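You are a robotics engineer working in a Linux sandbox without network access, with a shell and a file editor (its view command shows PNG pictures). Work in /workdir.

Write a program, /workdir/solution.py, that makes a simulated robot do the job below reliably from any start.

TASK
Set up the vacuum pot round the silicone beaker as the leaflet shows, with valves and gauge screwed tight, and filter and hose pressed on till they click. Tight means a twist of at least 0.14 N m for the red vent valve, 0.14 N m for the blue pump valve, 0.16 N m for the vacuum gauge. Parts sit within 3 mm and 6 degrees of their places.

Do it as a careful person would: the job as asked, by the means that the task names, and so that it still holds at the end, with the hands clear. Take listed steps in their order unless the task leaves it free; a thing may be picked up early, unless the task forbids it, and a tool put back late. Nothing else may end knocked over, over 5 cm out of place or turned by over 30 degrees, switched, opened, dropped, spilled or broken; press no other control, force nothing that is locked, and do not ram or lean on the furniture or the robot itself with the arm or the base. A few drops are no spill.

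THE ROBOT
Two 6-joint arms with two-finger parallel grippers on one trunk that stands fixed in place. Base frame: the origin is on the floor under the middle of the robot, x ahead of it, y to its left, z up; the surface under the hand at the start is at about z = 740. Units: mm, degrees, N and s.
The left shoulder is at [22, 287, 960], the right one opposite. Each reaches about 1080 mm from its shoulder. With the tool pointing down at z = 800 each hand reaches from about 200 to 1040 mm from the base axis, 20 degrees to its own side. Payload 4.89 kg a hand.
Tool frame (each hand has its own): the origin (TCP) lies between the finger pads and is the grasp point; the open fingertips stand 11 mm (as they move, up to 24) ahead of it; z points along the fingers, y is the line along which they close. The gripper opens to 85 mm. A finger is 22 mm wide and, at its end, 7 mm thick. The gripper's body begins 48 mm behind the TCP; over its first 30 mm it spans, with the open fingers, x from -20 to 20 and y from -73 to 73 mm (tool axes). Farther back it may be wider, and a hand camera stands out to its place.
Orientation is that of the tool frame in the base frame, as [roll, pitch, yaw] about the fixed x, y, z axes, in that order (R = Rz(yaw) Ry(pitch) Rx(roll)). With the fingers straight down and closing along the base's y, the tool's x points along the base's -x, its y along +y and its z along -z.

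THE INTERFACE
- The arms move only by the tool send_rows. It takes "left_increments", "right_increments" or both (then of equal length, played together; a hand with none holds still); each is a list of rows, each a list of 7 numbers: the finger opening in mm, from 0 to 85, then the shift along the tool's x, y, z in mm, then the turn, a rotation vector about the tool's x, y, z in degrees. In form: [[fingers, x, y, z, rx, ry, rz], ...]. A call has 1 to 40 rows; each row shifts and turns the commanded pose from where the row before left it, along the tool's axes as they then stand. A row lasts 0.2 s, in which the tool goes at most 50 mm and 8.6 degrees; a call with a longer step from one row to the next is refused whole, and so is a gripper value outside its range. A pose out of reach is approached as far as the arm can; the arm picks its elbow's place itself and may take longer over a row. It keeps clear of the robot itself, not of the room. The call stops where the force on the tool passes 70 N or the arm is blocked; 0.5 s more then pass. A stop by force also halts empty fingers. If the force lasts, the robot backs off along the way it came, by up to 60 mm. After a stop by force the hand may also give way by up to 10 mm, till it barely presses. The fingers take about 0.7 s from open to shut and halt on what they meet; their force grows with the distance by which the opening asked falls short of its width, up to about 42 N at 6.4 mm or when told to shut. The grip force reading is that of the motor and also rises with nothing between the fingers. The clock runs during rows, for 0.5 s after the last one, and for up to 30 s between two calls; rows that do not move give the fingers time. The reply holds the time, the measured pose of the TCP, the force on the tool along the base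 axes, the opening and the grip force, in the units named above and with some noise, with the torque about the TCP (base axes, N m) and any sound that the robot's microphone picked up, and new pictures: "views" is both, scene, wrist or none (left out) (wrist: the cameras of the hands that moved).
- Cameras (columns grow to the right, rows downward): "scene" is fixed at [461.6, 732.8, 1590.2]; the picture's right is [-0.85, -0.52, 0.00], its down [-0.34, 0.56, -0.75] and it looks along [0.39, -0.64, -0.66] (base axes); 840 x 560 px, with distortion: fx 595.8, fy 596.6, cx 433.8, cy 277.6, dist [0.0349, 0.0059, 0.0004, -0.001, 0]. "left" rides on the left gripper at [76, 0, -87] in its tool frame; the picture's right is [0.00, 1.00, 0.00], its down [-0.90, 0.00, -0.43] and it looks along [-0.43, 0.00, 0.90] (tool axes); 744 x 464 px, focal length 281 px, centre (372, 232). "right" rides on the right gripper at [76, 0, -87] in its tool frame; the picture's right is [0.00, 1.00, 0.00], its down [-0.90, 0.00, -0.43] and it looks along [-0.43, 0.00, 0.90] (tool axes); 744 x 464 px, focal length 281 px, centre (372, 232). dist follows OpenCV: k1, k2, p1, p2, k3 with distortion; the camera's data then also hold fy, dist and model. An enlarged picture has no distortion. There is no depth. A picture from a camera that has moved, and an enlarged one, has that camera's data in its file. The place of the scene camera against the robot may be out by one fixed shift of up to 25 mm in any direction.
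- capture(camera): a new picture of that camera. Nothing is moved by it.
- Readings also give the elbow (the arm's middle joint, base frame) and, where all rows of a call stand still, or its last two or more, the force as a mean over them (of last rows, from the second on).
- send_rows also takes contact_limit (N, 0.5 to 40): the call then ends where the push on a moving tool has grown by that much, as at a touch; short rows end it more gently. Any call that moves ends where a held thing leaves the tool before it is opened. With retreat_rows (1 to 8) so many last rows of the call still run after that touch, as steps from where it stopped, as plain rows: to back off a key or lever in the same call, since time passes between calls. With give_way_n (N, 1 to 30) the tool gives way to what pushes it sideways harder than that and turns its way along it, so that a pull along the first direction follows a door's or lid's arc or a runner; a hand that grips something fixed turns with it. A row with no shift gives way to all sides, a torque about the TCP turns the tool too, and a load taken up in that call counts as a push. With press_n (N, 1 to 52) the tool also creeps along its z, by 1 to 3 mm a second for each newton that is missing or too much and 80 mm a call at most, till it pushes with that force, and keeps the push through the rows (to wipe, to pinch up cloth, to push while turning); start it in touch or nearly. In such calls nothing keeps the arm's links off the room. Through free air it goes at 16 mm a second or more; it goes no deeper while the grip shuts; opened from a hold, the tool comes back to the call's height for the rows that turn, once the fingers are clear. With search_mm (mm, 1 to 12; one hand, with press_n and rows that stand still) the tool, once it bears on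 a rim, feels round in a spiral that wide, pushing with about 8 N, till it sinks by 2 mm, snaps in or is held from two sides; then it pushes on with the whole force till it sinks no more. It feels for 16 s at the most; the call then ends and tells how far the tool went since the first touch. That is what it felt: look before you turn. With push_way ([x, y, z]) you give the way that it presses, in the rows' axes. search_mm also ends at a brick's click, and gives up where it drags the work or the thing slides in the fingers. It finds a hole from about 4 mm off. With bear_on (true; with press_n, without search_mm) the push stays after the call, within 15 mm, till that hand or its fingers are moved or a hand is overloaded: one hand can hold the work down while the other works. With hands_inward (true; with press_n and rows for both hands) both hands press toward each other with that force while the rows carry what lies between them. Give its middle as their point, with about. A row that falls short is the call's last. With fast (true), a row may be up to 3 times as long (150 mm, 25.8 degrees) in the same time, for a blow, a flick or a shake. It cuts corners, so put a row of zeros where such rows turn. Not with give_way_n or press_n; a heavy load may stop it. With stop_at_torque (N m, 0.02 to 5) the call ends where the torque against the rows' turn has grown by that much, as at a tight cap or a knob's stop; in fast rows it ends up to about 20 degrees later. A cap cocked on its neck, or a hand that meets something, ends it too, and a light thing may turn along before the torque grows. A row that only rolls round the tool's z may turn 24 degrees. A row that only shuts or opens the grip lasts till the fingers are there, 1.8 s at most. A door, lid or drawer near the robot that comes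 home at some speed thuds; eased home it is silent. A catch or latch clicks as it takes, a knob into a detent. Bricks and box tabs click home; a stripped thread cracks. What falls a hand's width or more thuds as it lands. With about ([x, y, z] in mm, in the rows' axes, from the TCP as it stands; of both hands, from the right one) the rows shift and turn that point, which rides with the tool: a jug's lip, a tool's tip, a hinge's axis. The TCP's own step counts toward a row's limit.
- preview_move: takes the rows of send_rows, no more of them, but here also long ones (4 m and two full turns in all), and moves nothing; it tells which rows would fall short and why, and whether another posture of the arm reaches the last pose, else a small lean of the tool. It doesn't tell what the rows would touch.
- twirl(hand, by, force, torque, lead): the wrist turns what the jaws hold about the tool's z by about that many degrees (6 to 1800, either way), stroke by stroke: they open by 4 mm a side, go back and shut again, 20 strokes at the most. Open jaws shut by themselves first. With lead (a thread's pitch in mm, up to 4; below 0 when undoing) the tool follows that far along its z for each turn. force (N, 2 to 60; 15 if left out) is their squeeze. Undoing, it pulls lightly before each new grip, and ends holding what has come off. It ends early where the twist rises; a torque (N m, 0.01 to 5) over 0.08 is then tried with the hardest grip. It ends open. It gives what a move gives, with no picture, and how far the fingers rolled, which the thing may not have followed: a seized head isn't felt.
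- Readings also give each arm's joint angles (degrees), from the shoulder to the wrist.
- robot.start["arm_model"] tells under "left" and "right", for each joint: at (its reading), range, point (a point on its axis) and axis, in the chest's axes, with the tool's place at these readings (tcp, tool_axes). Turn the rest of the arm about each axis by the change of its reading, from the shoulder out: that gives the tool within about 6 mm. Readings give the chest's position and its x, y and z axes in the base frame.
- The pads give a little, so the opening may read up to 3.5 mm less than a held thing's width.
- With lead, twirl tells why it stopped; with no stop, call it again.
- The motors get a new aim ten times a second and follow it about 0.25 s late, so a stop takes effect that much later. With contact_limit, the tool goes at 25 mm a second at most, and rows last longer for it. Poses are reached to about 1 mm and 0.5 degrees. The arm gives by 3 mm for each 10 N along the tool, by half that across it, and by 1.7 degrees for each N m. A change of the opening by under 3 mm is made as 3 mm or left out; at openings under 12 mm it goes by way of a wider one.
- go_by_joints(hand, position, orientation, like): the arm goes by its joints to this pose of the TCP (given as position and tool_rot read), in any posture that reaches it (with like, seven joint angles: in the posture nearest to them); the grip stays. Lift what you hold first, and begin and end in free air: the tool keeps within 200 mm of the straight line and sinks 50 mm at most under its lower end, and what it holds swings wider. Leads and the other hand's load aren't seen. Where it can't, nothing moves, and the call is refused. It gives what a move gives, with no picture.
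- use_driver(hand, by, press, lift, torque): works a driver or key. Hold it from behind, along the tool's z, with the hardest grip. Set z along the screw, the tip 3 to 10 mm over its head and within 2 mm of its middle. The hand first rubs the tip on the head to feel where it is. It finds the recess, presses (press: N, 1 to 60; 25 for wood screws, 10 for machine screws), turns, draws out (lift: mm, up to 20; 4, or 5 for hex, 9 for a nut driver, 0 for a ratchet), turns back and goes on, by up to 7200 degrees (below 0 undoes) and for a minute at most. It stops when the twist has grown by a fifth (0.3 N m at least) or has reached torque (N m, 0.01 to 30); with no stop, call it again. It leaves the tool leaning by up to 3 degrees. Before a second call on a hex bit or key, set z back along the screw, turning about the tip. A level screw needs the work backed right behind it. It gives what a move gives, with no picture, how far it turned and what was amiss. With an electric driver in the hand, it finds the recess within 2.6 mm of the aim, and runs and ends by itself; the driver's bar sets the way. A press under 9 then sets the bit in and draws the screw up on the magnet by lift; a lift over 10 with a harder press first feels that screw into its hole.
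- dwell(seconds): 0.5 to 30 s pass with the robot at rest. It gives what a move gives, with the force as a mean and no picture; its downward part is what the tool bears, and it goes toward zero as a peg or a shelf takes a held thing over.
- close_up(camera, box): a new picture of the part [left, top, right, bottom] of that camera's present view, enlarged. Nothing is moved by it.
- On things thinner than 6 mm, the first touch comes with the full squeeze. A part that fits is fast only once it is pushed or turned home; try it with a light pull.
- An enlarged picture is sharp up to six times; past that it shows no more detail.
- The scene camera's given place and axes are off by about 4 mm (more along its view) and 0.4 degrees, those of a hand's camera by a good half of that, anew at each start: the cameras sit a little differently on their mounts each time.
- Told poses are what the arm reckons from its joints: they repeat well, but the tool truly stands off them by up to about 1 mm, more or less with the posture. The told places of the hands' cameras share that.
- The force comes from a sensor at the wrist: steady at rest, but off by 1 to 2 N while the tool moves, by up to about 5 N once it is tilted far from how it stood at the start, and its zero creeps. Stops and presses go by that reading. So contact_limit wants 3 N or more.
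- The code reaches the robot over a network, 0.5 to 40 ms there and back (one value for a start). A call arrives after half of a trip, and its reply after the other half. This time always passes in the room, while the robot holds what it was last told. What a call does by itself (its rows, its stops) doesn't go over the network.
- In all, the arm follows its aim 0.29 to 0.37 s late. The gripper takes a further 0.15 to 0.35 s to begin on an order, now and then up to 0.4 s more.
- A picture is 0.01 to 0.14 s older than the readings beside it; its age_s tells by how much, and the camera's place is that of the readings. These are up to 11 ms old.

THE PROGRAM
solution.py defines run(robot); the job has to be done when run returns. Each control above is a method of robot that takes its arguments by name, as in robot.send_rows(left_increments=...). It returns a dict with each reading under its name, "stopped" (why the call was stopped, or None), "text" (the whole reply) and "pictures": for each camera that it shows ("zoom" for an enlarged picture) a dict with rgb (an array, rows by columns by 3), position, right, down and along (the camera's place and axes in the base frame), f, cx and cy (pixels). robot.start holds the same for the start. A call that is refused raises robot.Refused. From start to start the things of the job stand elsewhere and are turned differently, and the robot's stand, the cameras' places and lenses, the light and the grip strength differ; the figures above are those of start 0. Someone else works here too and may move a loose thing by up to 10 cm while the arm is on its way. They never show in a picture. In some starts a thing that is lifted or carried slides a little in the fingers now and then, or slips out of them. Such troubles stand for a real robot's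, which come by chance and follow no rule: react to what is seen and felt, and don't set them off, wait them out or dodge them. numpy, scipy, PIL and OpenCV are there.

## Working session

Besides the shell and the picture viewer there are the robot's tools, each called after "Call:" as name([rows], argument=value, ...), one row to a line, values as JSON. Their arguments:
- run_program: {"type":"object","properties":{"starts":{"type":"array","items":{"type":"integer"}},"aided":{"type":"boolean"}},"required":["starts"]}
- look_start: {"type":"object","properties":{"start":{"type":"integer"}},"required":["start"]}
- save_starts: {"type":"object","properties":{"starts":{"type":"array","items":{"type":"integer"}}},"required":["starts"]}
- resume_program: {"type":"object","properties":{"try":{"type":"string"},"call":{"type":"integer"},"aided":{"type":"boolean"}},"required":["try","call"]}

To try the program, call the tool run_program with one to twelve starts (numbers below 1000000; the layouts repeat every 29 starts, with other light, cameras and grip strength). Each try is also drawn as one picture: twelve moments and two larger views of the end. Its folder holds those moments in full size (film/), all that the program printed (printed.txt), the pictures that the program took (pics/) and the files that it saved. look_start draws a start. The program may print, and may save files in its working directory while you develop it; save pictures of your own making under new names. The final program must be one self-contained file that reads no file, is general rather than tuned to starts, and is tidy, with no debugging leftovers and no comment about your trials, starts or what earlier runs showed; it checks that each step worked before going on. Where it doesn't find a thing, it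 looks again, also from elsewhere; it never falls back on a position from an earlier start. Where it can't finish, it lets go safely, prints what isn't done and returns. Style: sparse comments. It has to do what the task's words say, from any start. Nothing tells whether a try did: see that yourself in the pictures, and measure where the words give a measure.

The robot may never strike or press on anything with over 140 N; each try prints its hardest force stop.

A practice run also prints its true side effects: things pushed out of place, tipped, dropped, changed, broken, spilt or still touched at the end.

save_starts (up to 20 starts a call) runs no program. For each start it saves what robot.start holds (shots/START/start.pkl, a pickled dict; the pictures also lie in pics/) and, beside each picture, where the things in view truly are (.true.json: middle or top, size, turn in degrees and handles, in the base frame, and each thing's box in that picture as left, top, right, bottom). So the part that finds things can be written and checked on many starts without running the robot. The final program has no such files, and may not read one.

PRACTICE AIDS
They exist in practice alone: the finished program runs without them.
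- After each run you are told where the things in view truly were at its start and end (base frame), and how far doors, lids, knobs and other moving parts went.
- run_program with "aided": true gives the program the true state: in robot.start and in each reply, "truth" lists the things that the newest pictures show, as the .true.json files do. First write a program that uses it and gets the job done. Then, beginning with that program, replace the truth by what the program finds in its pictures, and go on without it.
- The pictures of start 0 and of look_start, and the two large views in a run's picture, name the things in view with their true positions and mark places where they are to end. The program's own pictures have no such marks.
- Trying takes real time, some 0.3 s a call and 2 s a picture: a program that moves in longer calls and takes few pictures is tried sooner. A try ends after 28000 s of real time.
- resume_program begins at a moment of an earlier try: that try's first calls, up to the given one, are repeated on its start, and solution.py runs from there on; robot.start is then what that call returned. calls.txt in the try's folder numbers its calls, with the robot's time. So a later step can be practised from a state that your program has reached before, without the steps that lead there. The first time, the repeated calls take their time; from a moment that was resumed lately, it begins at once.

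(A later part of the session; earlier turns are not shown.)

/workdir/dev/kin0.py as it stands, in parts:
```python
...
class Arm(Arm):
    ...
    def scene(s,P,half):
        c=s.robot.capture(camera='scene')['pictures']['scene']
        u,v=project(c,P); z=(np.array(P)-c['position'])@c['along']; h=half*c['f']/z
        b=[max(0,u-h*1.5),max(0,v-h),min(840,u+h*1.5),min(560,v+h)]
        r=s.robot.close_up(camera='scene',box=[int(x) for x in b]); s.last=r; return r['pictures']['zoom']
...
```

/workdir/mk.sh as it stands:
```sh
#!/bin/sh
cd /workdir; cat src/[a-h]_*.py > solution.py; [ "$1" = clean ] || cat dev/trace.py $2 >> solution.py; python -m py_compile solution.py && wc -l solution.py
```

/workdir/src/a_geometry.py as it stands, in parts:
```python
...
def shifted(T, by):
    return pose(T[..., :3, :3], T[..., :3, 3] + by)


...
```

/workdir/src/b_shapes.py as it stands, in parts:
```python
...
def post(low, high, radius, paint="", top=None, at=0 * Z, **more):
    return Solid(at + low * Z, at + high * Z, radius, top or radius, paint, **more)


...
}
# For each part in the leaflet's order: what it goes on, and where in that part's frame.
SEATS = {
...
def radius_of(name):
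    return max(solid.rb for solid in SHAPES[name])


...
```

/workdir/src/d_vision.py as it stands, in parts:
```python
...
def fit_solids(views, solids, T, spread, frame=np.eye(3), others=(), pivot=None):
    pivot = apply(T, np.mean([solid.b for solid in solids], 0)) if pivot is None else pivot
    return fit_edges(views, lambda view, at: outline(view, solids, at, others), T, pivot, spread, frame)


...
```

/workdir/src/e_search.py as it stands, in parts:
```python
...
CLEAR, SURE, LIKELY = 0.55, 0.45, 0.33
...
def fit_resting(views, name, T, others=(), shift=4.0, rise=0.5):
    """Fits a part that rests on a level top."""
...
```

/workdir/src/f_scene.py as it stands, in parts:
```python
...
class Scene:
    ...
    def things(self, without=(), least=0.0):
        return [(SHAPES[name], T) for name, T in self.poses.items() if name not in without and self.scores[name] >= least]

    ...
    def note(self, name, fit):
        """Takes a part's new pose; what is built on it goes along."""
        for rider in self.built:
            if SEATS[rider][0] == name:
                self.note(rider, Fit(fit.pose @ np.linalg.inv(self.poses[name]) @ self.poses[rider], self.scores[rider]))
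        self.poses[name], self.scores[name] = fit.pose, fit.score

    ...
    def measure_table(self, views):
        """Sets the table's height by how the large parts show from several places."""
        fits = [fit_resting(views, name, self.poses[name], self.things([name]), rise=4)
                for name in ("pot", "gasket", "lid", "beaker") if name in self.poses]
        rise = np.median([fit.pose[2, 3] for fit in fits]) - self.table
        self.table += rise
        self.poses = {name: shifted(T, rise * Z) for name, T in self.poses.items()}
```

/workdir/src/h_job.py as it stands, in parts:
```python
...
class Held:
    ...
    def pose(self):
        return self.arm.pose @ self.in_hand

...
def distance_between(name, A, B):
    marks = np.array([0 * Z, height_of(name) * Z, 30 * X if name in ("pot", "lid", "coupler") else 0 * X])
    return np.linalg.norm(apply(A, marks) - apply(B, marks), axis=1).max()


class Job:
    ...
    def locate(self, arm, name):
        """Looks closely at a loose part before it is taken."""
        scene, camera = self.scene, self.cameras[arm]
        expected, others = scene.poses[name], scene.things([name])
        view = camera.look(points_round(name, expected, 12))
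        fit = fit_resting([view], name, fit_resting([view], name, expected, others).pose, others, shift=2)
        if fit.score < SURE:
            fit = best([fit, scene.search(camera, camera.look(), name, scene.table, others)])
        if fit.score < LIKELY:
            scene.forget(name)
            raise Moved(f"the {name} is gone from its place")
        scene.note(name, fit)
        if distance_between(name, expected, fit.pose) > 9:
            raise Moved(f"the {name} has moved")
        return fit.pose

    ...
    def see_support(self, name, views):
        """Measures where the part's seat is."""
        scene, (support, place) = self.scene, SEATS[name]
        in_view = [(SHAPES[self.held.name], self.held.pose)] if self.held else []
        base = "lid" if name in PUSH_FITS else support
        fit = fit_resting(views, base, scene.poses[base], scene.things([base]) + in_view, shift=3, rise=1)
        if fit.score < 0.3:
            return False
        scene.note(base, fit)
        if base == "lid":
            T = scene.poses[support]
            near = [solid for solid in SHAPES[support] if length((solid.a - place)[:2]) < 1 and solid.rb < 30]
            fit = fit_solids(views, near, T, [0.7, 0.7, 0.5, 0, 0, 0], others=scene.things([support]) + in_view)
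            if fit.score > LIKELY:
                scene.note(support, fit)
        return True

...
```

```bash
cd /workdir && cat runs/026_start87/trace.txt | head -70
```

```text
[59 48] table 876.0 [(True, array([ 1. , -3.4,  0.6])), (True, array([-0.2,  1.1, -3.7]))]
[59 48]   0.64 gasket [940.4 272.1 876. ] yaw 0 tilt 0.0 TRUE [940.0, 270.0] 878.0 y-90.0 t0
[59 48]   0.66 lid [711.9 386.5 876.4] yaw -22 tilt 0.0 TRUE [713.0, 384.0] 878.0 y-22.0 t0
[59 48]   0.63 pot [787.6  31.8 875.9] yaw 88 tilt 0.0 TRUE [787.0, 30.0] 878.0 y-93.0 t0
[59 48]   0.72 beaker [632.9 116.3 876.3] yaw 0 tilt 0.0 TRUE [634.0, 115.0] 878.0 y71.0 t0
[59 48]   0.74 blue valve [616.3 -75.  889.3] yaw 117 tilt 89.9 TRUE [616.0, -77.0] 878.0 y-62.0 t90
[59 48]   0.63 gauge [ 894.4 -247.7  876. ] yaw 0 tilt 0.0 TRUE [893.0, -247.0] 878.0 y138.0 t0
[59 48]   0.69 coupler [ 771.7 -228.6  885.3] yaw -104 tilt 90.0 TRUE [766.0, -228.0] 875.0 y166.0 t90
[59 48]   0.89 red valve [ 941.5 -144.1  889.3] yaw -52 tilt 89.8 TRUE [940.0, -144.0] 878.0 y129.0 t90
[59 48]   0.93 filter [ 719.2 -233.7  885.4] yaw 106 tilt 89.8 TRUE [719.0, -234.0] 878.0 y106.0 t90
[59 48] PLAN beaker  left 0.8 w 55 72 pick lean 0 tw 120 hi place lean 0 tw 120 hi yaw 0
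[64 64]   locate 0.55 0.54 by [-1.3  1.8 -0.3] beaker [631.5 118.1 875.9] yaw 0 tilt 0.0 TRUE [634.0, 115.0] 878.0 y71.0 t0
[68 72]   took 0.48 w 55.2 beaker [630.9 118.6 876.1] yaw 0 tilt 0.0 TRUE [633.0, 114.0] 908.0 y72.0 t0 F [ 0.6  0.3 -1.8]
[71 76]   held 0.56 0.69 0.69 by [ 1.2 -2.9  3.6] tool [ 3.1  0.4 -3.6] 0.8 beaker [ 789.    28.8 1012.7] yaw 0 tilt 0.8 TRUE [789.0, 27.0] 1011.0 y72.0 t0
[71 76]   support True 0.65 by [-0.9  0.4  2. ] seat [786.7  32.2 885.9] pot [786.7  32.2 877.9] yaw 87 tilt 0.0 TRUE [787.0, 30.0] 878.0 y-93.0 t0
[75 84]   held 0.71 0.71 0.71 by [ 0.6 -0.3  0.7] tool [ 0.5 -0.4 -0.7] 0.2 beaker [787.2  32.8 905. ] yaw 0 tilt 0.3 TRUE [787.0, 32.0] 902.0 y72.0 t1
[75 84]   support True 0.57 by [ 0.2 -0.1  0.3] seat [786.9  32.1 886.1] pot [786.9  32.1 878.1] yaw 87 tilt 0.0 TRUE [787.0, 30.0] 878.0 y-93.0 t0
[77 89]     > left ["stopped in row 15 (left hand): the force on the tool changed by as much as was asked; the commanded pose now lies on the row's line, as far along as the tool got"] F [ 0.6 -0.3 -0.4] w 55.2
[77 89]   lower [0.4 0.2 2.4] F [-0.3  0.1  0.6]
[84 96]   support True 0.63 by [ 0.1 -0.7 -0.4] seat [787.   31.4 885.8] pot [787.   31.4 877.8] yaw 87 tilt 0.0 TRUE [787.0, 30.0] 878.0 y-93.0 t0
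[84 96]   inspect 0.63 0.60 0.61 off [-0.2  1.2  0.9] beaker [786.8  32.6 886.6] yaw 1 tilt 0.0 TRUE [787.0, 31.0] 886.0 y71.0 t0
[84 96] DONE beaker cpu 37
[84 96] PLAN gasket  left 0.9 w 18 36 pick lean 0 tw 105 hi place lean 0 tw 105 hi yaw 0
[87 102]   locate 0.64 0.64 by [-0.1 -0.5  2. ] gasket [940.2 271.7 878.1] yaw 0 tilt 0.0 TRUE [940.0, 270.0] 878.0 y-90.0 t0
[91 109]   took 0.66 w 17.6 gasket [939.8 274.8 878.3] yaw 0 tilt 0.0 TRUE [940.0, 273.0] 907.0 y-88.0 t0 F [-0.5  0.5 -1.6]
[94 115]   held 0.66 0.66 0.66 by [-0.2 -0.4 -0.3] tool [0.3 0.3 0.3] 0.4 gasket [ 786.7   32.3 1042.3] yaw 1 tilt 0.4 TRUE [787.0, 31.0] 1042.0 y-88.0 t0
[94 115]   support True 0.63 by [-0.1  0.6  0.8] seat [786.9  32.  973.5] pot [786.9  32.  878.5] yaw 88 tilt 0.0 TRUE [787.0, 30.0] 878.0 y-93.0 t0
[98 120]   held 0.67 0.67 0.67 by [ 0.2 -0.2  0.4] tool [ 0.2 -0.2 -0.4] 0.1 gasket [786.9  32.9 989. ] yaw -0 tilt 0.2 TRUE [787.0, 31.0] 988.0 y-89.0 t0
[98 120]   support True 0.61 by [ 0.1 -0.2 -0.2] seat [786.9  31.9 973.4] pot [786.9  31.9 878.4] yaw 89 tilt 0.0 TRUE [787.0, 30.0] 878.0 y-93.0 t0
[100 126]     > left ["stopped in row 13 (left hand): the force on the tool changed by as much as was asked; the commanded pose now lies on the row's line, as far along as the tool got"] F [ 0.2 -1.6  0.9] w 17.6
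[100 126]   lower [0.1 0.6 0. ] F [ 0.3 -1.3  2.9]
[107 132]   support True 0.69 by [ 0.8  2.1 -2.2] seat [787.7  33.9 971.2] pot [787.7  33.9 876.2] yaw 88 tilt 0.0 TRUE [787.0, 30.0] 878.0 y-93.0 t0
[107 132]   inspect 0.69 0.70 0.71 off [-0.8 -0.8  1.5] gasket [786.9  33.1 972.7] yaw -0 tilt 0.0 TRUE [787.0, 31.0] 973.0 y-89.0 t0
[107 132] DONE gasket cpu 44
[107 132] PLAN lid  left 1.0 w 31.4 50 pick lean 0 tw -22 hi place lean 0 tw -92 hi yaw -92
[110 140]   locate 0.76 0.76 by [ 1.  -2.3  1.6] lid [712.9 384.3 878. ] yaw -22 tilt 0.0 TRUE [713.0, 384.0] 878.0 y-22.0 t0
[114 148]   took 0.74 w 31.9 lid [712.5 384.  878. ] yaw -22 tilt 0.0 TRUE [712.0, 384.0] 907.0 y-22.0 t0 F [-0.1 -0.1 -6.1]
[117 154]   held 0.87 0.87 0.87 by [-0.1 -1.   0.1] tool [-1.  -0.1 -0.1] 0.7 lid [ 786.4   32.9 1054.5] yaw -92 tilt 0.5 TRUE [787.0, 33.0] 1054.0 y-92.0 t0
[117 154]   support False 0.20 by [0. 0. 0.] seat [786.9  33.1 983.7] gasket [786.9  33.1 972.7] yaw -0 tilt 0.0 TRUE [787.0, 31.0] 973.0 y-89.0 t0
[118 154]   ok find_stack False
[118 154]   !! put_on the pot is gone from its place
[122 162]   held 0.80 0.80 0.79 by [-0.9  0.3 -0.2] tool [ 0.9 -0.   0.2] 0.3 lid [711.3 384.9 907.6] yaw -22 tilt 0.4 TRUE [711.0, 385.0] 906.0 y-22.0 t1
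[124 167]     > left ["stopped in row 10 (left hand): the force on the tool changed by as much as was asked; the commanded pose now lies on the row's line, as far along as the tool got"] F [ 0.7  0.4 -5.9] w 31.9
[124 167]   lower [ -74.8  351.9 -105.7] F [0.8 0.  0.2]
[127 171]   ok put_down None
[133 180]   ok find_stack True
[133 180]   ok seek_stack None
[133 180] PLAN lid  left 1.0 w 31.4 50 pick lean 0 tw 23 hi place lean 0 tw -48 hi yaw -93
[138 192]   locate 0.71 0.71 by [ 0.3  1.7 -0.3] lid [712.8 385.8 877.7] yaw -22 tilt 0.0 TRUE [712.0, 385.0] 878.0 y-22.0 t0
[142 200]   took 0.74 w 31.9 lid [712.3 386.1 877.4] yaw -22 tilt 0.0 TRUE [712.0, 386.0] 908.0 y-22.0 t0 F [ 0.6  0.  -5.5]
[145 206]   held 0.82 0.82 0.82 by [-0.4 -0.9 -0.2] tool [-0.4 -0.9  0.2] 0.4 lid [ 786.4   30.9 1053.3] yaw -93 tilt 0.6 TRUE [786.0, 31.0] 1054.0 y-93.0 t0
[145 206]   support False 0.21 by [0. 0. 0.] seat [787.4  31.1 983. ] gasket [787.4  31.1 972. ] yaw 0 tilt 0.0 TRUE [787.0, 31.0] 973.0 y-89.0 t0
[145 206]   ok find_stack False
[145 206]   !! put_on the pot is gone from its place
[149 214]   held 0.77 0.77 0.77 by [-1.   0.5  0.2] tool [ 0.7  0.9 -0.2] 0.1 lid [711.3 387.2 907.5] yaw -23 tilt 0.2 TRUE [711.0, 387.0] 907.0 y-23.0 t0
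[151 218]     > left ["stopped in row 11 (left hand): the force on the tool changed by as much as was asked; the commanded pose now lies on the row's line, as far along as the tool got"] F [ 0.6  0.5 -4.8] w 31.9
[151 218]   lower [ -75.1  355.9 -105.6] F [0.5 1.1 0.5]
[154 222]   ok put_down None
[160 232]   ok find_stack True
[160 232]   ok seek_stack None
[160 232] PLAN lid  left 1.0 w 31.4 50 pick lean 0 tw 53 hi place lean 0 tw -18 hi yaw -93
[165 242]   locate 0.78 0.78 by [-0.   1.5  0.4] lid [712.3 387.6 877.8] yaw -23 tilt 0.0 TRUE [712.0, 386.0] 878.0 y-23.0 t0
[169 250]   took 0.81 w 31.6 lid [711.5 387.8 878. ] yaw -23 tilt 0.0 TRUE [712.0, 387.0] 907.0 y-23.0 t0 F [ 0.5 -0.3 -5.7]
[172 256]   held 0.87 0.87 0.87 by [ 0.2 -1.  -2.9] tool [-0.5 -0.9  2.9] 0.3 lid [ 786.4   30.5 1050.2] yaw -96 tilt 0.2 TRUE [786.0, 30.0] 1050.0 y-96.0 t0
[172 256]   support False 0.21 by [0. 0. 0.] seat [787.4  31.  982.9] gasket [787.4  31.  971.9] yaw 0 tilt 0.0 TRUE [787.0, 31.0] 973.0 y-89.0 t0
[172 256]   ok find_stack False
[172 256]   !! put_on the pot is gone from its place
[176 264]   held 0.85 0.85 0.85 by [-0.6 -0.   0.4] tool [ 0.4  0.5 -0.4] 0.4 lid [710.8 388.3 908.4] yaw -23 tilt 0.3 TRUE [710.0, 387.0] 907.0 y-23.0 t0
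[178 268]     > left ["stopped in row 6 (left hand): the force on the tool changed by as much as was asked; the commanded pose now lies on the row's line, as far along as the tool got"] F [-0.1  0.2 -4.2] w 31.2
[178 268]   lower [-76.1 356.5 -99.8] F [0. 0. 2.]
```

```bash
cd /workdir && python - <<'E'
import re
def sub(f,a,b,n=1):
    s=open(f).read(); assert s.count(a)>=1,(f,a); open(f,'w').write(s.replace(a,b) if n==0 else s.replace(a,b,n))
sub('src/f_scene.py','''        rise = np.median([fit.pose[2, 3] for fit in fits]) - self.table
        self.table += rise
        self.poses = {name: shifted(T, rise * Z) for name, T in self.poses.items()}''','''        self.raise_table(np.median([fit.pose[2, 3] for fit in fits]) - self.table)

    def raise_table(self, rise):
        self.table += rise
        for name, T in self.poses.items():
            if not self.built or name not in ("pot", *self.built):
                self.poses[name] = shifted(T, rise * Z)''')
sub('src/h_job.py','''        fit = fit_resting([view], name, fit_resting([view], name, expected, others).pose, others, shift=2)
''','''        rise = 2.0 if radius_of(name) > 25 else 0.5
        fit = fit_resting([view], name, fit_resting([view], name, expected, others, rise=rise).pose, others, shift=2, rise=rise)
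''')
sub('src/h_job.py','''        scene.note(name, fit)
        if distance_between(name, expected, fit.pose) > 9:''','''        if radius_of(name) > 25 and fit.score > SURE:
            scene.raise_table(np.clip(0.7 * (fit.pose[2, 3] - scene.table), -3, 3))
        scene.note(name, fit)
        if distance_between(name, expected, fit.pose) > 9:''')
sub('src/h_job.py','''        fit = fit_resting(views, base, scene.poses[base], scene.things([base]) + in_view, shift=3, rise=1)
        if fit.score < 0.3:
            return False
''','''        if name == "lid" and self.held:
            fit = fit_solids(views, GASKET_UNDER_LID, scene.poses[base], [3, 3, 0.5, 0, 0, 0], others=in_view)
            fit.score *= 1.4
        else:
            fit = fit_resting(views, base, scene.poses[base], scene.things([base]) + in_view, shift=3, rise=1)
        if fit.score < 0.3:
            return False
''')
sub('src/b_shapes.py','''# For each part in the leaflet's order''','''GASKET_UNDER_LID = [post(0, 18, 96.5, "redder")]
# For each part in the leaflet's order''')
E
./mk.sh
```

```text
1692 solution.py
```

Call:
run_program(starts=[87,88], aided=true)

```text
start 87: the program ran to its end; ended at 447 s after 399 calls; force stops 0; side effects: vp vent on the floor; vp valve on the floor; picture: runs/027_start87/film.png
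truly, at the start (base frame, mm): vacuum pot middle [787.0, 30.0, 929.0], turned -93.0 degrees; silicone beaker middle [634.0, 115.0, 918.0], turned 71.0 degrees; rubber gasket middle [940.0, 270.0, 887.0], turned -90.0 degrees; acrylic lid middle [713.0, 384.0, 899.0], turned -22.0 degrees; red vent valve middle [940.0, -144.0, 891.0], turned 129.0 degrees; blue pump valve middle [616.0, -77.0, 891.0], turned -62.0 degrees; vacuum gauge middle [893.0, -247.0, 897.0], turned 138.0 degrees; air filter middle [719.0, -234.0, 887.0], turned 106.0 degrees; blue hose coupler middle [766.0, -228.0, 886.0], turned 166.0 degrees; gauge block middle [855.0, -170.0, 885.0], turned -90.0 degrees
truly, at the end (base frame, mm): vacuum pot middle [787.0, 30.0, 929.0], turned -93.0 degrees; silicone beaker middle [787.0, 31.0, 926.0], turned 67.0 degrees; rubber gasket middle [786.0, 31.0, 982.0], turned -88.0 degrees; acrylic lid middle [787.0, 32.0, 1005.0], turned -92.0 degrees; red vent valve middle [358.0, -379.0, 14.0], turned -105.0 degrees; blue pump valve middle [392.0, 606.0, 14.0], turned -1.0 degrees; vacuum gauge middle [893.0, -247.0, 897.0], turned 138.0 degrees; air filter middle [719.0, -234.0, 887.0], turned 106.0 degrees; blue hose coupler middle [766.0, -228.0, 886.0], turned 166.0 degrees
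lid: the lid has left the fingers
red valve: the red valve now lies where it is easier to take
red valve: the right arm stopped: stopped in row 5 (right hand): the held thing left the tool; the commanded pose is now the measured one
red valve: the red valve wasn't found
red valve: the red valve wasn't found
red valve: the red valve wasn't found
red valve: the red valve wasn't found
red valve: the red valve wasn't found
Stopped, as the red valve wasn't found. Not done: red valve, blue valve, gauge, filter, coupler.

start 88: the program ran to its end; ended at 602 s after 322 calls; force stops 0; side effects: none; picture: runs/027_start88/film.png
truly, at the start (base frame, mm): vacuum pot middle [652.0, 29.0, 929.0], turned -94.0 degrees; silicone beaker middle [695.0, -183.0, 918.0], turned 8.0 degrees; rubber gasket middle [880.0, 325.0, 887.0], turned -91.0 degrees; acrylic lid middle [667.0, 313.0, 899.0], turned -97.0 degrees; red vent valve middle [735.0, -248.0, 891.0], turned 177.0 degrees; blue pump valve middle [598.0, -200.0, 891.0], turned 153.0 degrees; vacuum gauge middle [929.0, -165.0, 897.0], turned -57.0 degrees; air filter middle [872.0, -280.0, 887.0], turned -145.0 degrees; blue hose coupler middle [858.0, -42.0, 896.0], turned -10.0 degrees; gauge block middle [805.0, -170.0, 885.0], turned -90.0 degrees
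truly, at the end (base frame, mm): vacuum pot middle [652.0, 29.0, 929.0], turned -94.0 degrees; silicone beaker middle [652.0, 30.0, 926.0], turned 9.0 degrees; rubber gasket middle [651.0, 30.0, 982.0], turned -92.0 degrees; acrylic lid middle [649.0, 31.0, 1005.0], turned -93.0 degrees; red vent valve middle [652.0, 91.0, 1029.0], turned -115.0 degrees; blue pump valve middle [598.0, -200.0, 891.0], turned 153.0 degrees; vacuum gauge middle [929.0, -165.0, 897.0], turned -57.0 degrees; air filter middle [872.0, -280.0, 887.0], turned -145.0 degrees; blue hose coupler middle [858.0, -42.0, 896.0], turned -10.0 degrees
red valve: the red valve now lies where it is easier to take
red valve: the red valve doesn't go on
blue valve: something is in the fingers' way
blue valve: something is in the fingers' way
blue valve: something is in the fingers' way
blue valve: something is in the fingers' way
blue valve: something is in the fingers' way
blue valve: something is in the fingers' way
blue valve: something is in the fingers' way
Stopped, as something is in the fingers' way. Not done: blue valve, gauge, filter, coupler.
```

```bash
cd /workdir && tail -n +28 runs/027_start87/trace.txt | cut -c1-230 | head -70
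```

```text
[94 120]   held 0.66 0.66 0.66 by [-0.2 -0.1  0. ] tool [ 0.1  0.2 -0. ] 0.0 gasket [786.1  34.  989.3] yaw -0 tilt 0.2 TRUE [786.0, 32.0] 989.0 y-88.0 t0
[94 120]   support True 0.61 by [-0.  -0.2  0.1] seat [786.9  32.2 973.3] pot [786.9  32.2 878.3] yaw 89 tilt 0.0 TRUE [787.0, 30.0] 878.0 y-93.0 t0
[96 125]     > left ["stopped in row 14 (left hand): the force on the tool changed by as much as was asked; the commanded pose now lies on the row's line, as far along as the tool got"] F [ 0.8 -0.5  0.2] w 17.6
[96 125]   lower [ 0.1  0.5 -0.5] F [ 0.6 -0.4  1.3]
[103 132]   support True 0.68 by [ 1.3  2.2 -2.5] seat [788.2  34.4 970.8] pot [788.2  34.4 875.8] yaw 88 tilt 0.0 TRUE [787.0, 30.0] 878.0 y-93.0 t0
[103 132]   inspect 0.68 0.70 0.71 off [-1.6 -1.2  1.7] gasket [786.5  33.2 972.5] yaw 0 tilt 0.0 TRUE [786.0, 31.0] 973.0 y-88.0 t0
[103 132] DONE gasket cpu 42
[103 132] PLAN lid  left 1.0 w 31.4 50 pick lean 0 tw -22 hi place lean 0 tw -92 hi yaw -92
[106 139]   locate 0.76 0.76 by [ 0.8 -2.9 -0.7] lid [713. 384. 878.] yaw -22 tilt 0.0 TRUE [713.0, 384.0] 878.0 y-22.0 t0
[110 148]     > left ['stopped in row 4 (left hand): the held thing left the tool; the commanded pose is now the measured one'] F [ 0.3  0.  -0.3] w 0.0
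[110 148]   !! take the lid has left the fingers
[110 148]   !! put_on the lid has left the fingers
[114 152]   ok seek None
[114 152] PLAN lid  left 1.0 w 31.4 50 pick lean 0 tw 8 hi place lean 0 tw -62 hi yaw -92
[117 158]   locate 0.73 0.73 by [ 1.4 -2.8  0.1] lid [713.4 384.3 877.8] yaw -22 tilt 0.0 TRUE [712.0, 384.0] 878.0 y-22.0 t0
[121 166]   took 0.76 w 31.6 lid [713.1 384.5 877.4] yaw -22 tilt 0.0 TRUE [712.0, 384.0] 907.0 y-22.0 t0 F [ 0.6 -0.2 -5.9]
[124 172]   held 0.83 0.83 0.83 by [-0.2 -0.6 -0.2] tool [-0.4 -0.5  0.2] 0.3 lid [ 787.    33.6 1052.8] yaw -92 tilt 0.4 TRUE [787.0, 34.0] 1053.0 y-92.0 t0
[124 172]   support True 0.42 by [-0.4 -3.1  0.1] seat [786.2  30.  983.6] gasket [786.2  30.  972.6] yaw 0 tilt 0.0 TRUE [786.0, 31.0] 973.0 y-88.0 t0
[128 177]   held 0.85 0.85 0.85 by [ 0.1 -0.2  0.2] tool [-0.2  0.  -0.2] 0.1 lid [787.6  30.8 999.3] yaw -92 tilt 0.5 TRUE [788.0, 32.0] 999.0 y-92.0 t0
[128 177]   support True 0.53 by [0.1 0.1 0.2] seat [786.3  30.1 983.8] gasket [786.3  30.1 972.8] yaw 0 tilt 0.0 TRUE [786.0, 31.0] 973.0 y-88.0 t0
[130 181]     > left ["stopped in row 12 (left hand): the force on the tool changed by as much as was asked; the commanded pose now lies on the row's line, as far along as the tool got"] F [ 1.1 -0.6 -6.5] w 31.6
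[130 181]   lower [0.9 0.9 0.1] F [ 0.8 -0.4 -0.7]
[137 190]   support True 0.53 by [-0.   0.3 -0.3] seat [786.3  30.4 983.5] gasket [786.3  30.4 972.5] yaw 0 tilt 0.0 TRUE [786.0, 31.0] 973.0 y-88.0 t0
[137 190]   inspect 0.53 0.69 0.70 off [0.6 0.9 0.4] lid [786.9  31.3 983.9] yaw -92 tilt 0.0 TRUE [787.0, 32.0] 984.0 y-92.0 t0
[137 190] DONE lid cpu 48
[137 190] PLAN red valve SHUNT [683.4 -92.7 891.3] right 6.9 w 54.0 70.0 pick lean 45 tw -142 lo place lean 45 tw -142 lo yaw 131
[142 210]   locate 0.81 0.80 by [-0.8  0.8  0.1] red valve [ 941.4 -143.2  891.3] yaw -52 tilt 90.4 TRUE [940.0, -144.0] 878.0 y129.0 t90
[146 218]   took 0.82 w 53.5 red valve [ 941.7 -144.2  891.7] yaw -52 tilt 90.6 TRUE [940.0, -144.0] 907.0 y-47.0 t90 F [-0.4  0.2 -2. ]
[149 223]   held 0.87 0.86 0.87 by [-0.2  0.1 -0.4] tool [0.3 0.2 0.2] 0.3 red valve [ 700.3 -113.5  920.3] yaw -52 tilt 89.6 TRUE [699.0, -114.0] 907.0 y124.0 t90
[151 228]     > right ["stopped in row 10 (right hand): the force on the tool changed by as much as was asked; the commanded pose now lies on the row's line, as far along as the tool got"] F [0.1 0.3 0.2] w 53.5
[151 228]   lower [-104.5 -183.4 -110.6] F [0.4 0.1 1.7]
[154 232]   ok put_down None
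[154 232]   !! put_on the red valve now lies where it is easier to take
[154 232] PLAN red valve  right 1.1 w 26.8 42 pick lean 45 tw -52 hi place lean 45 tw 180 lo yaw 180
[157 239]   locate 0.78 0.79 by [-5.2 -3.8 -0.1] red valve [ 695.3 -117.5  891.2] yaw -51 tilt 89.7 TRUE [695.0, -118.0] 874.0 y-141.0 t90
[161 246]   took 0.78 w 26.8 red valve [ 696.  -117.3  891. ] yaw -51 tilt 89.5 TRUE [695.0, -117.0] 904.0 y-142.0 t90 F [-0.4 -0.2 -3.2]
[162 248]     > right ['stopped in row 5 (right hand): the held thing left the tool; the commanded pose is now the measured one'] F [-1.  -0.4 -2.8] w 0.0
[162 248]   !! put_on the right arm stopped: stopped in row 5 (right hand): the held thing left the tool; the commanded pose is now the measured one
[163 250]     > right ['heard: thud, thud, thud, thud'] F [-0.5 -0.1 -1.6] w 85.2
[207 284]   !! seek the red valve wasn't found
[207 284]   !! put_on the red valve wasn't found
[254 323]   !! seek the red valve wasn't found
[254 323]   !! put_on the red valve wasn't found
[302 364]   !! seek the red valve wasn't found
[302 364]   !! put_on the red valve wasn't found
[349 403]   !! seek the red valve wasn't found
[349 403]   !! put_on the red valve wasn't found
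[397 445]   !! seek the red valve wasn't found
[397 445]   !! put_on the red valve wasn't found
[397 445]   !! mount the red valve wasn't found
[399 447] END cpu 79
```

View /workdir/runs/027_start87/film.png

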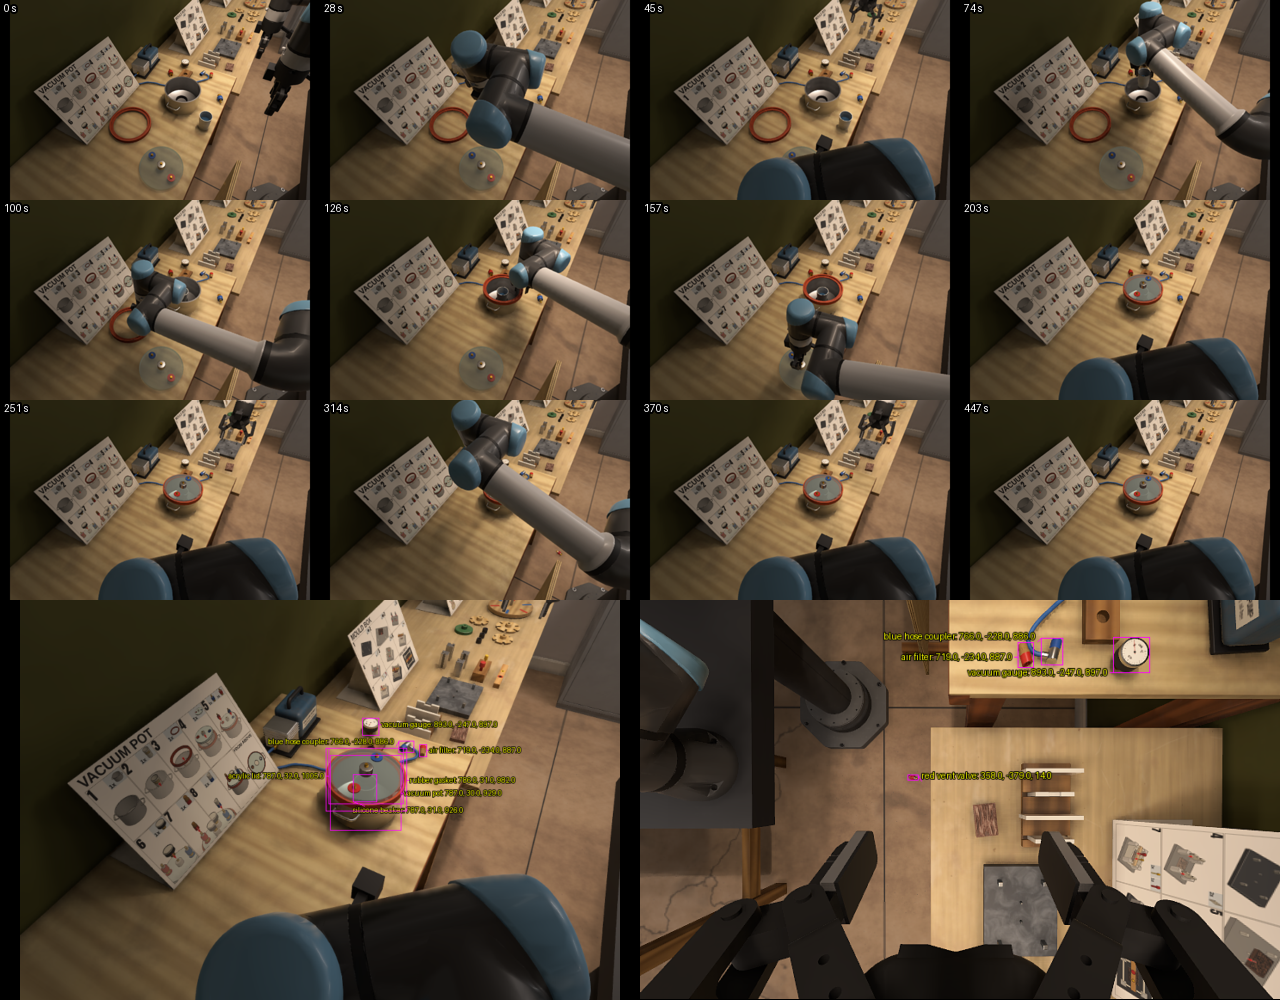

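```bash
cd /workdir && grep -n "DONE lid" runs/027_start88/trace.txt; sed -n '/DONE lid/,$p' runs/027_start88/trace.txt | sed 's/"stopped in row \([0-9]*\) (.*as the tool got"/touch \1/' | cut -c1-220 | head -120
```

```text
46:[134 178] DONE lid cpu 48
[134 178] DONE lid cpu 48
[134 178] PLAN red valve SHUNT [ 686.3 -197.6  890.6] right 6.0 w 26.8 42 pick lean 30 tw -4 hi place lean 30 tw -49 hi yaw -54
[139 198]   locate 0.86 0.84 by [-0.5 -2.5  0.3] red valve [ 734.3 -248.2  891. ] yaw -3 tilt 90.7 TRUE [735.0, -248.0] 878.0 y177.0 t90
[143 205]   took 0.68 w 26.8 red valve [ 733.9 -247.1  890.9] yaw -4 tilt 90.5 TRUE [735.0, -247.0] 907.0 y-84.0 t90 F [-0.4 -0.7 -1.4]
[146 208]   held 0.65 0.79 0.78 by [ 0.6 -1.  -3.9] tool [-3.  -0.2  2.8] 1.7 red valve [ 702.5 -218.9  916.9] yaw -49 tilt 88.7 TRUE [702.0, -219.0] 907.0 y-136.0 t90
[148 213]     > right [touch 11] F [-0.3 -1.2  0.1] w 26.8
[148 213]   lower [  30.1 -289.2 -114.9] F [-0.4 -0.1  1.3]
[151 217]   ok put_down None
[151 217]   !! put_on the red valve now lies where it is easier to take
[151 217] PLAN red valve  right 1.0 w 26.8 42 pick lean 45 tw -49 hi place lean 45 tw 180 lo yaw 180
[154 220]   locate 0.79 0.79 by [-7.7 -2.9 -0.2] red valve [ 696.8 -220.4  890.5] yaw -47 tilt 90.1 TRUE [698.0, -221.0] 874.0 y-138.0 t90
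[158 227]   took 0.88 w 26.8 red valve [ 696.  -221.5  890.5] yaw -47 tilt 90.3 TRUE [697.0, -223.0] 903.0 y-137.0 t90 F [-0.3 -1.8 -2. ]
[161 233]   held 0.73 0.72 0.71 by [ 1.9 -0.3  1.4] tool [-2.4 -0.3  0.3] 0.4 red valve [ 652.9   92.2 1073. ] yaw -180 tilt 0.7 TRUE [650.0, 93.0] 1074.0 y-154.0 t1
[161 233]   support True 0.78 0.99 by [ 3.8 -1.5 -1.6] seat [ 657.5   90.4 1001.1] lid [652.1  30.7 983.5] yaw -95 tilt 0.0 TRUE [651.0, 31.0] 983.0 y-95.0 t1
[165 238]   held 0.84 0.83 0.86 by [ 1.7  0.4 -0.8] tool [-0.6  0.4  1.7] 0.7 red valve [ 656.4   91.1 1016.5] yaw -180 tilt 0.4 TRUE [653.0, 92.0] 1018.0 y-154.0 t1
[165 238]   support True 0.77 0.99 by [-0.  -0.1  0.4] seat [ 657.5   90.4 1001.5] lid [651.8  30.6 983.9] yaw -95 tilt 0.0 TRUE [651.0, 31.0] 983.0 y-95.0 t1
[167 242]     > right [touch 7] F [1.6 2.5 0.1] w 26.8
[167 242]   lower [-3.7  0.2  6.9] F [0.1 0.5 1.3]
[170 246]     > right [touch 8] F [1.  2.1 0.2] w 26.8
[170 246]   lower [-1.9  0.7  6.8] F [-0.1  0.4  1.8]
[173 250]     > right [touch 8] F [ 1.3  2.  -0.3] w 26.8
[173 250]   lower [-3.7  0.5  6.8] F [0.1 0.2 1.1]
[176 254]     > right [touch 8] F [1.3 2.1 0.2] w 26.8
[176 254]   lower [-3.2  1.3  7. ] F [0.4 0.3 1.9]
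[179 258]     > right [touch 8] F [1.2 2.1 0.4] w 26.8
[179 258]   lower [-2.6 -0.7  6.9] F [ 0.1 -0.4  2. ]
[182 262]     > right [touch 8] F [1.2 1.7 0.2] w 26.8
[182 262]   lower [-0.9  0.3  6.8] F [ 0.5 -0.1  1.7]
[185 266]     > right [touch 9] F [ 1.2  1.9 -0.5] w 26.8
[185 266]   lower [-5.   0.2  7. ] F [0.3 0.6 0.6]
[188 270]     > right [touch 8] F [ 0.7  1.3 -0.4] w 26.8
[188 270]   lower [-1.8  2.5  7. ] F [-0.2 -0.2  1. ]
[191 274]     > right [touch 9] F [ 1.3  2.2 -0.1] w 26.8
[191 274]   lower [-4.5 -1.8  6.9] F [0.6 0.8 1.6]
[194 278]     > right [touch 7] F [ 0.8  1.6 -0.5] w 26.8
[194 278]   lower [-4.2  3.   6.7] F [0.2 0.1 1.3]
[197 283]     > right [touch 9] F [ 0.5  1.9 -0.1] w 26.8
[197 283]   lower [-0.9 -2.   6.7] F [-0.5  0.2  1.5]
[198 284]   !! put_on the red valve doesn't go on
[202 292]   held 0.84 0.84 0.85 by [-0.1  0.2  0.7] tool [ 0.7  0.1 -0.4] 0.5 red valve [ 693.6 -220.9  921.6] yaw -47 tilt 89.8 TRUE [694.0, -221.0] 907.0 y-136.0 t91
[204 297]     > right [touch 11] F [-0.4 -1.5  0.4] w 26.8
[204 297]   lower [  17.6 -292.7 -113.1] F [-0.2  0.5  1.7]
[207 301]   ok put_down None
[207 301] PLAN red valve  right 1.1 w 26.8 42 pick lean 45 tw -47 lo place lean 45 tw 180 hi yaw 180
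[210 310]   locate 0.87 0.87 by [-7.2 -3.6 -0.3] red valve [ 689.  -225.   890.2] yaw -46 tilt 89.5 TRUE [691.0, -225.0] 872.0 y-137.0 t90
[214 317]   took 0.87 w 26.8 red valve [ 687.8 -226.1  890.4] yaw -46 tilt 89.9 TRUE [689.0, -227.0] 902.0 y-136.0 t90 F [-0.4 -1.8 -2.2]
[217 323]   held 0.81 0.80 0.80 by [ 0.6 -0.5 -0.3] tool [0.2 0.5 0.7] 0.0 red valve [ 655.4   90.8 1070.2] yaw 180 tilt 0.3 TRUE [655.0, 91.0] 1073.0 y-128.0 t1
[217 323]   support True 0.56 0.37 by [-0.9 -0.5 -1.8] seat [656.6  89.9 999.7] lid [651.3  30.1 982.1] yaw -95 tilt 0.0 TRUE [651.0, 31.0] 984.0 y-94.0 t0
[221 328]   held 1.00 1.00 1.00 by [ 0.  -0.2  0.1] tool [ 0.1  0.2 -0.1] 0.2 red valve [ 653.7   90.  1015.3] yaw 180 tilt 0.4 TRUE [653.0, 91.0] 1018.0 y-128.0 t1
[221 328]   support True 0.53 0.50 by [-0.5  0.2 -0.2] seat [656.2  90.1 999.5] lid [651.   30.3 981.9] yaw -95 tilt 0.0 TRUE [651.0, 31.0] 984.0 y-94.0 t0
[223 331]     > right [touch 7] F [0.6 1.5 0. ] w 26.8
[223 331]   lower [-3.4  0.5  7.2] F [-0.2  0.1  1.4]
[226 335]     > right [touch 8] F [ 1.   1.8 -0.3] w 26.8
[226 335]   lower [-1.9  0.2  7.1] F [-0.1  0.2  1.1]
[229 339]     > right [touch 7] F [1.1 1.5 0. ] w 26.8
[229 339]   lower [-4.9  0.6  7.3] F [ 0.1 -0.5  1.5]
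[232 343]     > right [touch 8] F [ 1.   1.5 -0.3] w 26.8
[232 343]   lower [-2.9  1.6  7.1] F [0.5 0.2 0.9]
[235 347]     > right [touch 8] F [ 0.8  1.2 -0.1] w 26.8
[235 347]   lower [-3.3 -1.2  6.9] F [-0.4 -0.4  1.3]
[238 352]     > right [touch 11] F [ 0.8  1.4 -0.4] w 26.8
[238 352]   lower [0.2 0.1 3.8] F [ 0.3 -0.1  1.4]
[241 355] STROKE red valve right 40 lean 0 tw 126 hi
[247 377]   support True 0.75 0.98 by [-1.7 -0.2  1.1] seat [ 654.4   89.9 1000.5] lid [650.5  30.  982.9] yaw -94 tilt 0.0 TRUE [651.0, 31.0] 984.0 y-94.0 t0
[247 377]   inspect 0.75 0.98 0.65 0.65 off [0.6 0.2 3.8] red valve [ 655.    90.1 1004.3] yaw -179 tilt 0.0 TRUE [655.0, 91.0] 1006.0 y-127.0 t0
[252 395]   stroke True False zero 0.01 twist 0.01 F [-1.  -4.   0.1] w 26.8 z 3.8
[258 420]   stroke True False zero -0.02 twist 0.00 F [-0.7 -1.1 -2.3] w 26.8 z 2.9
[264 448]   stroke True False zero -0.01 twist -0.01 F [-0.7 -1.3 -2.1] w 26.8 z 2.1
[270 473]   stroke True False zero -0.02 twist -0.01 F [-0.6 -1.3 -2.3] w 26.5 z 1.2
[275 492]     > right ['stopped in row 22 (right hand): the torque grew by the amount asked; the commanded pose is now the measured one'] F [-0.5 -0.5 -1.1] w 26.8
[282 498]   stroke False True zero -0.01 twist 0.20 F [-0.1 -0.6 -1. ] w 26.8 z 0.3
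[285 502] DONE red valve cpu 69
[285 502] PLAN blue valve  right 1.0 w 26.8 42 pick lean 45 tw -27 hi place lean 45 tw 180 lo yaw 180
[288 507]   locate 0.79 0.79 by [-1.1 -2.  -0.1] blue valve [ 596.6 -199.6  890.5] yaw -26 tilt 89.9 TRUE [598.0, -200.0] 878.0 y153.0 t90
[290 512]   !! take something is in the fingers' way
[290 512]   !! put_on something is in the fingers' way
[290 512] PLAN blue valve  right 1.3 w 26.8 42 pick lean 30 tw -26 lo place lean 60 tw -120 hi yaw -120
[293 521]   locate 0.71 0.71 by [ 0.7 -0.5 -0.4] blue valve [ 597.2 -200.3  890.1] yaw -27 tilt 89.4 TRUE [598.0, -200.0] 878.0 y153.0 t90
[295 527]   !! take something is in the fingers' way
[295 527]   !! put_on something is in the fingers' way
[295 527] PLAN blue valve  right 2.2 w 26.8 42 pick lean 0 tw 153 hi place lean 89 tw -60 hi yaw -60
[298 530]   locate 0.67 0.67 by [ 0.5 -0.1 -0.1] blue valve [ 597.7 -200.5  889.9] yaw -27 tilt 89.2 TRUE [598.0, -200.0] 878.0 y153.0 t90
[300 536]   !! take something is in the fingers' way
[300 536]   !! put_on something is in the fingers' way
[300 536] PLAN blue valve  right 4.0 w 26.8 42 pick lean 45 tw -27 hi place lean 44 tw 180 lo yaw 180
[303 544]   locate 0.80 0.80 by [-1.4  0.4 -0.2] blue valve [ 596.5 -199.7  889.7] yaw -26 tilt 89.0 TRUE [598.0, -200.0] 878.0 y153.0 t90
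[305 550]   !! take something is in the fingers' way
[305 550]   !! put_on something is in the fingers' way
[305 550] PLAN blue valve  right 4.3 w 26.8 42 pick lean 30 tw -26 lo place lean 59 tw -120 hi yaw -120
[308 558]   locate 0.72 0.72 by [ 0.2 -0.1 -0.3] blue valve [ 596.6 -199.9  889.4] yaw -27 tilt 88.6 TRUE [598.0, -200.0] 878.0 y153.0 t90
[310 564]   !! take something is in the fingers' way
[310 564]   !! put_on something is in the fingers' way
[310 564] PLAN blue valve  right 5.2 w 26.8 42 pick lean 0 tw 153 hi place lean 89 tw -60 hi yaw -60
[313 568]   locate 0.70 0.70 by [ 1.1 -0.2 -0.1] blue valve [ 597.6 -200.3  889.3] yaw -27 tilt 88.4 TRUE [598.0, -200.0] 878.0 y153.0 t90
[315 573]   !! take something is in the fingers' way
[315 573]   !! put_on something is in the fingers' way
[315 573] PLAN blue valve SHUNT [ 583.9 -165.8  890.6] right 6.0 w 26.8 42 pick lean 45 tw 153 hi place lean 45 tw 153 hi yaw 153
[318 588]   locate 0.78 0.77 by [-0.4 -0.6  0.2] blue valve [ 597.3 -200.8  889.5] yaw -27 tilt 89.0 TRUE [598.0, -200.0] 878.0 y153.0 t90
[320 594]   !! take something is in the fingers' way
[320 594]   !! put_on something is in the fingers' way
[320 594]   !! mount something is in the fingers' way
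[322 602] END cpu 89
```

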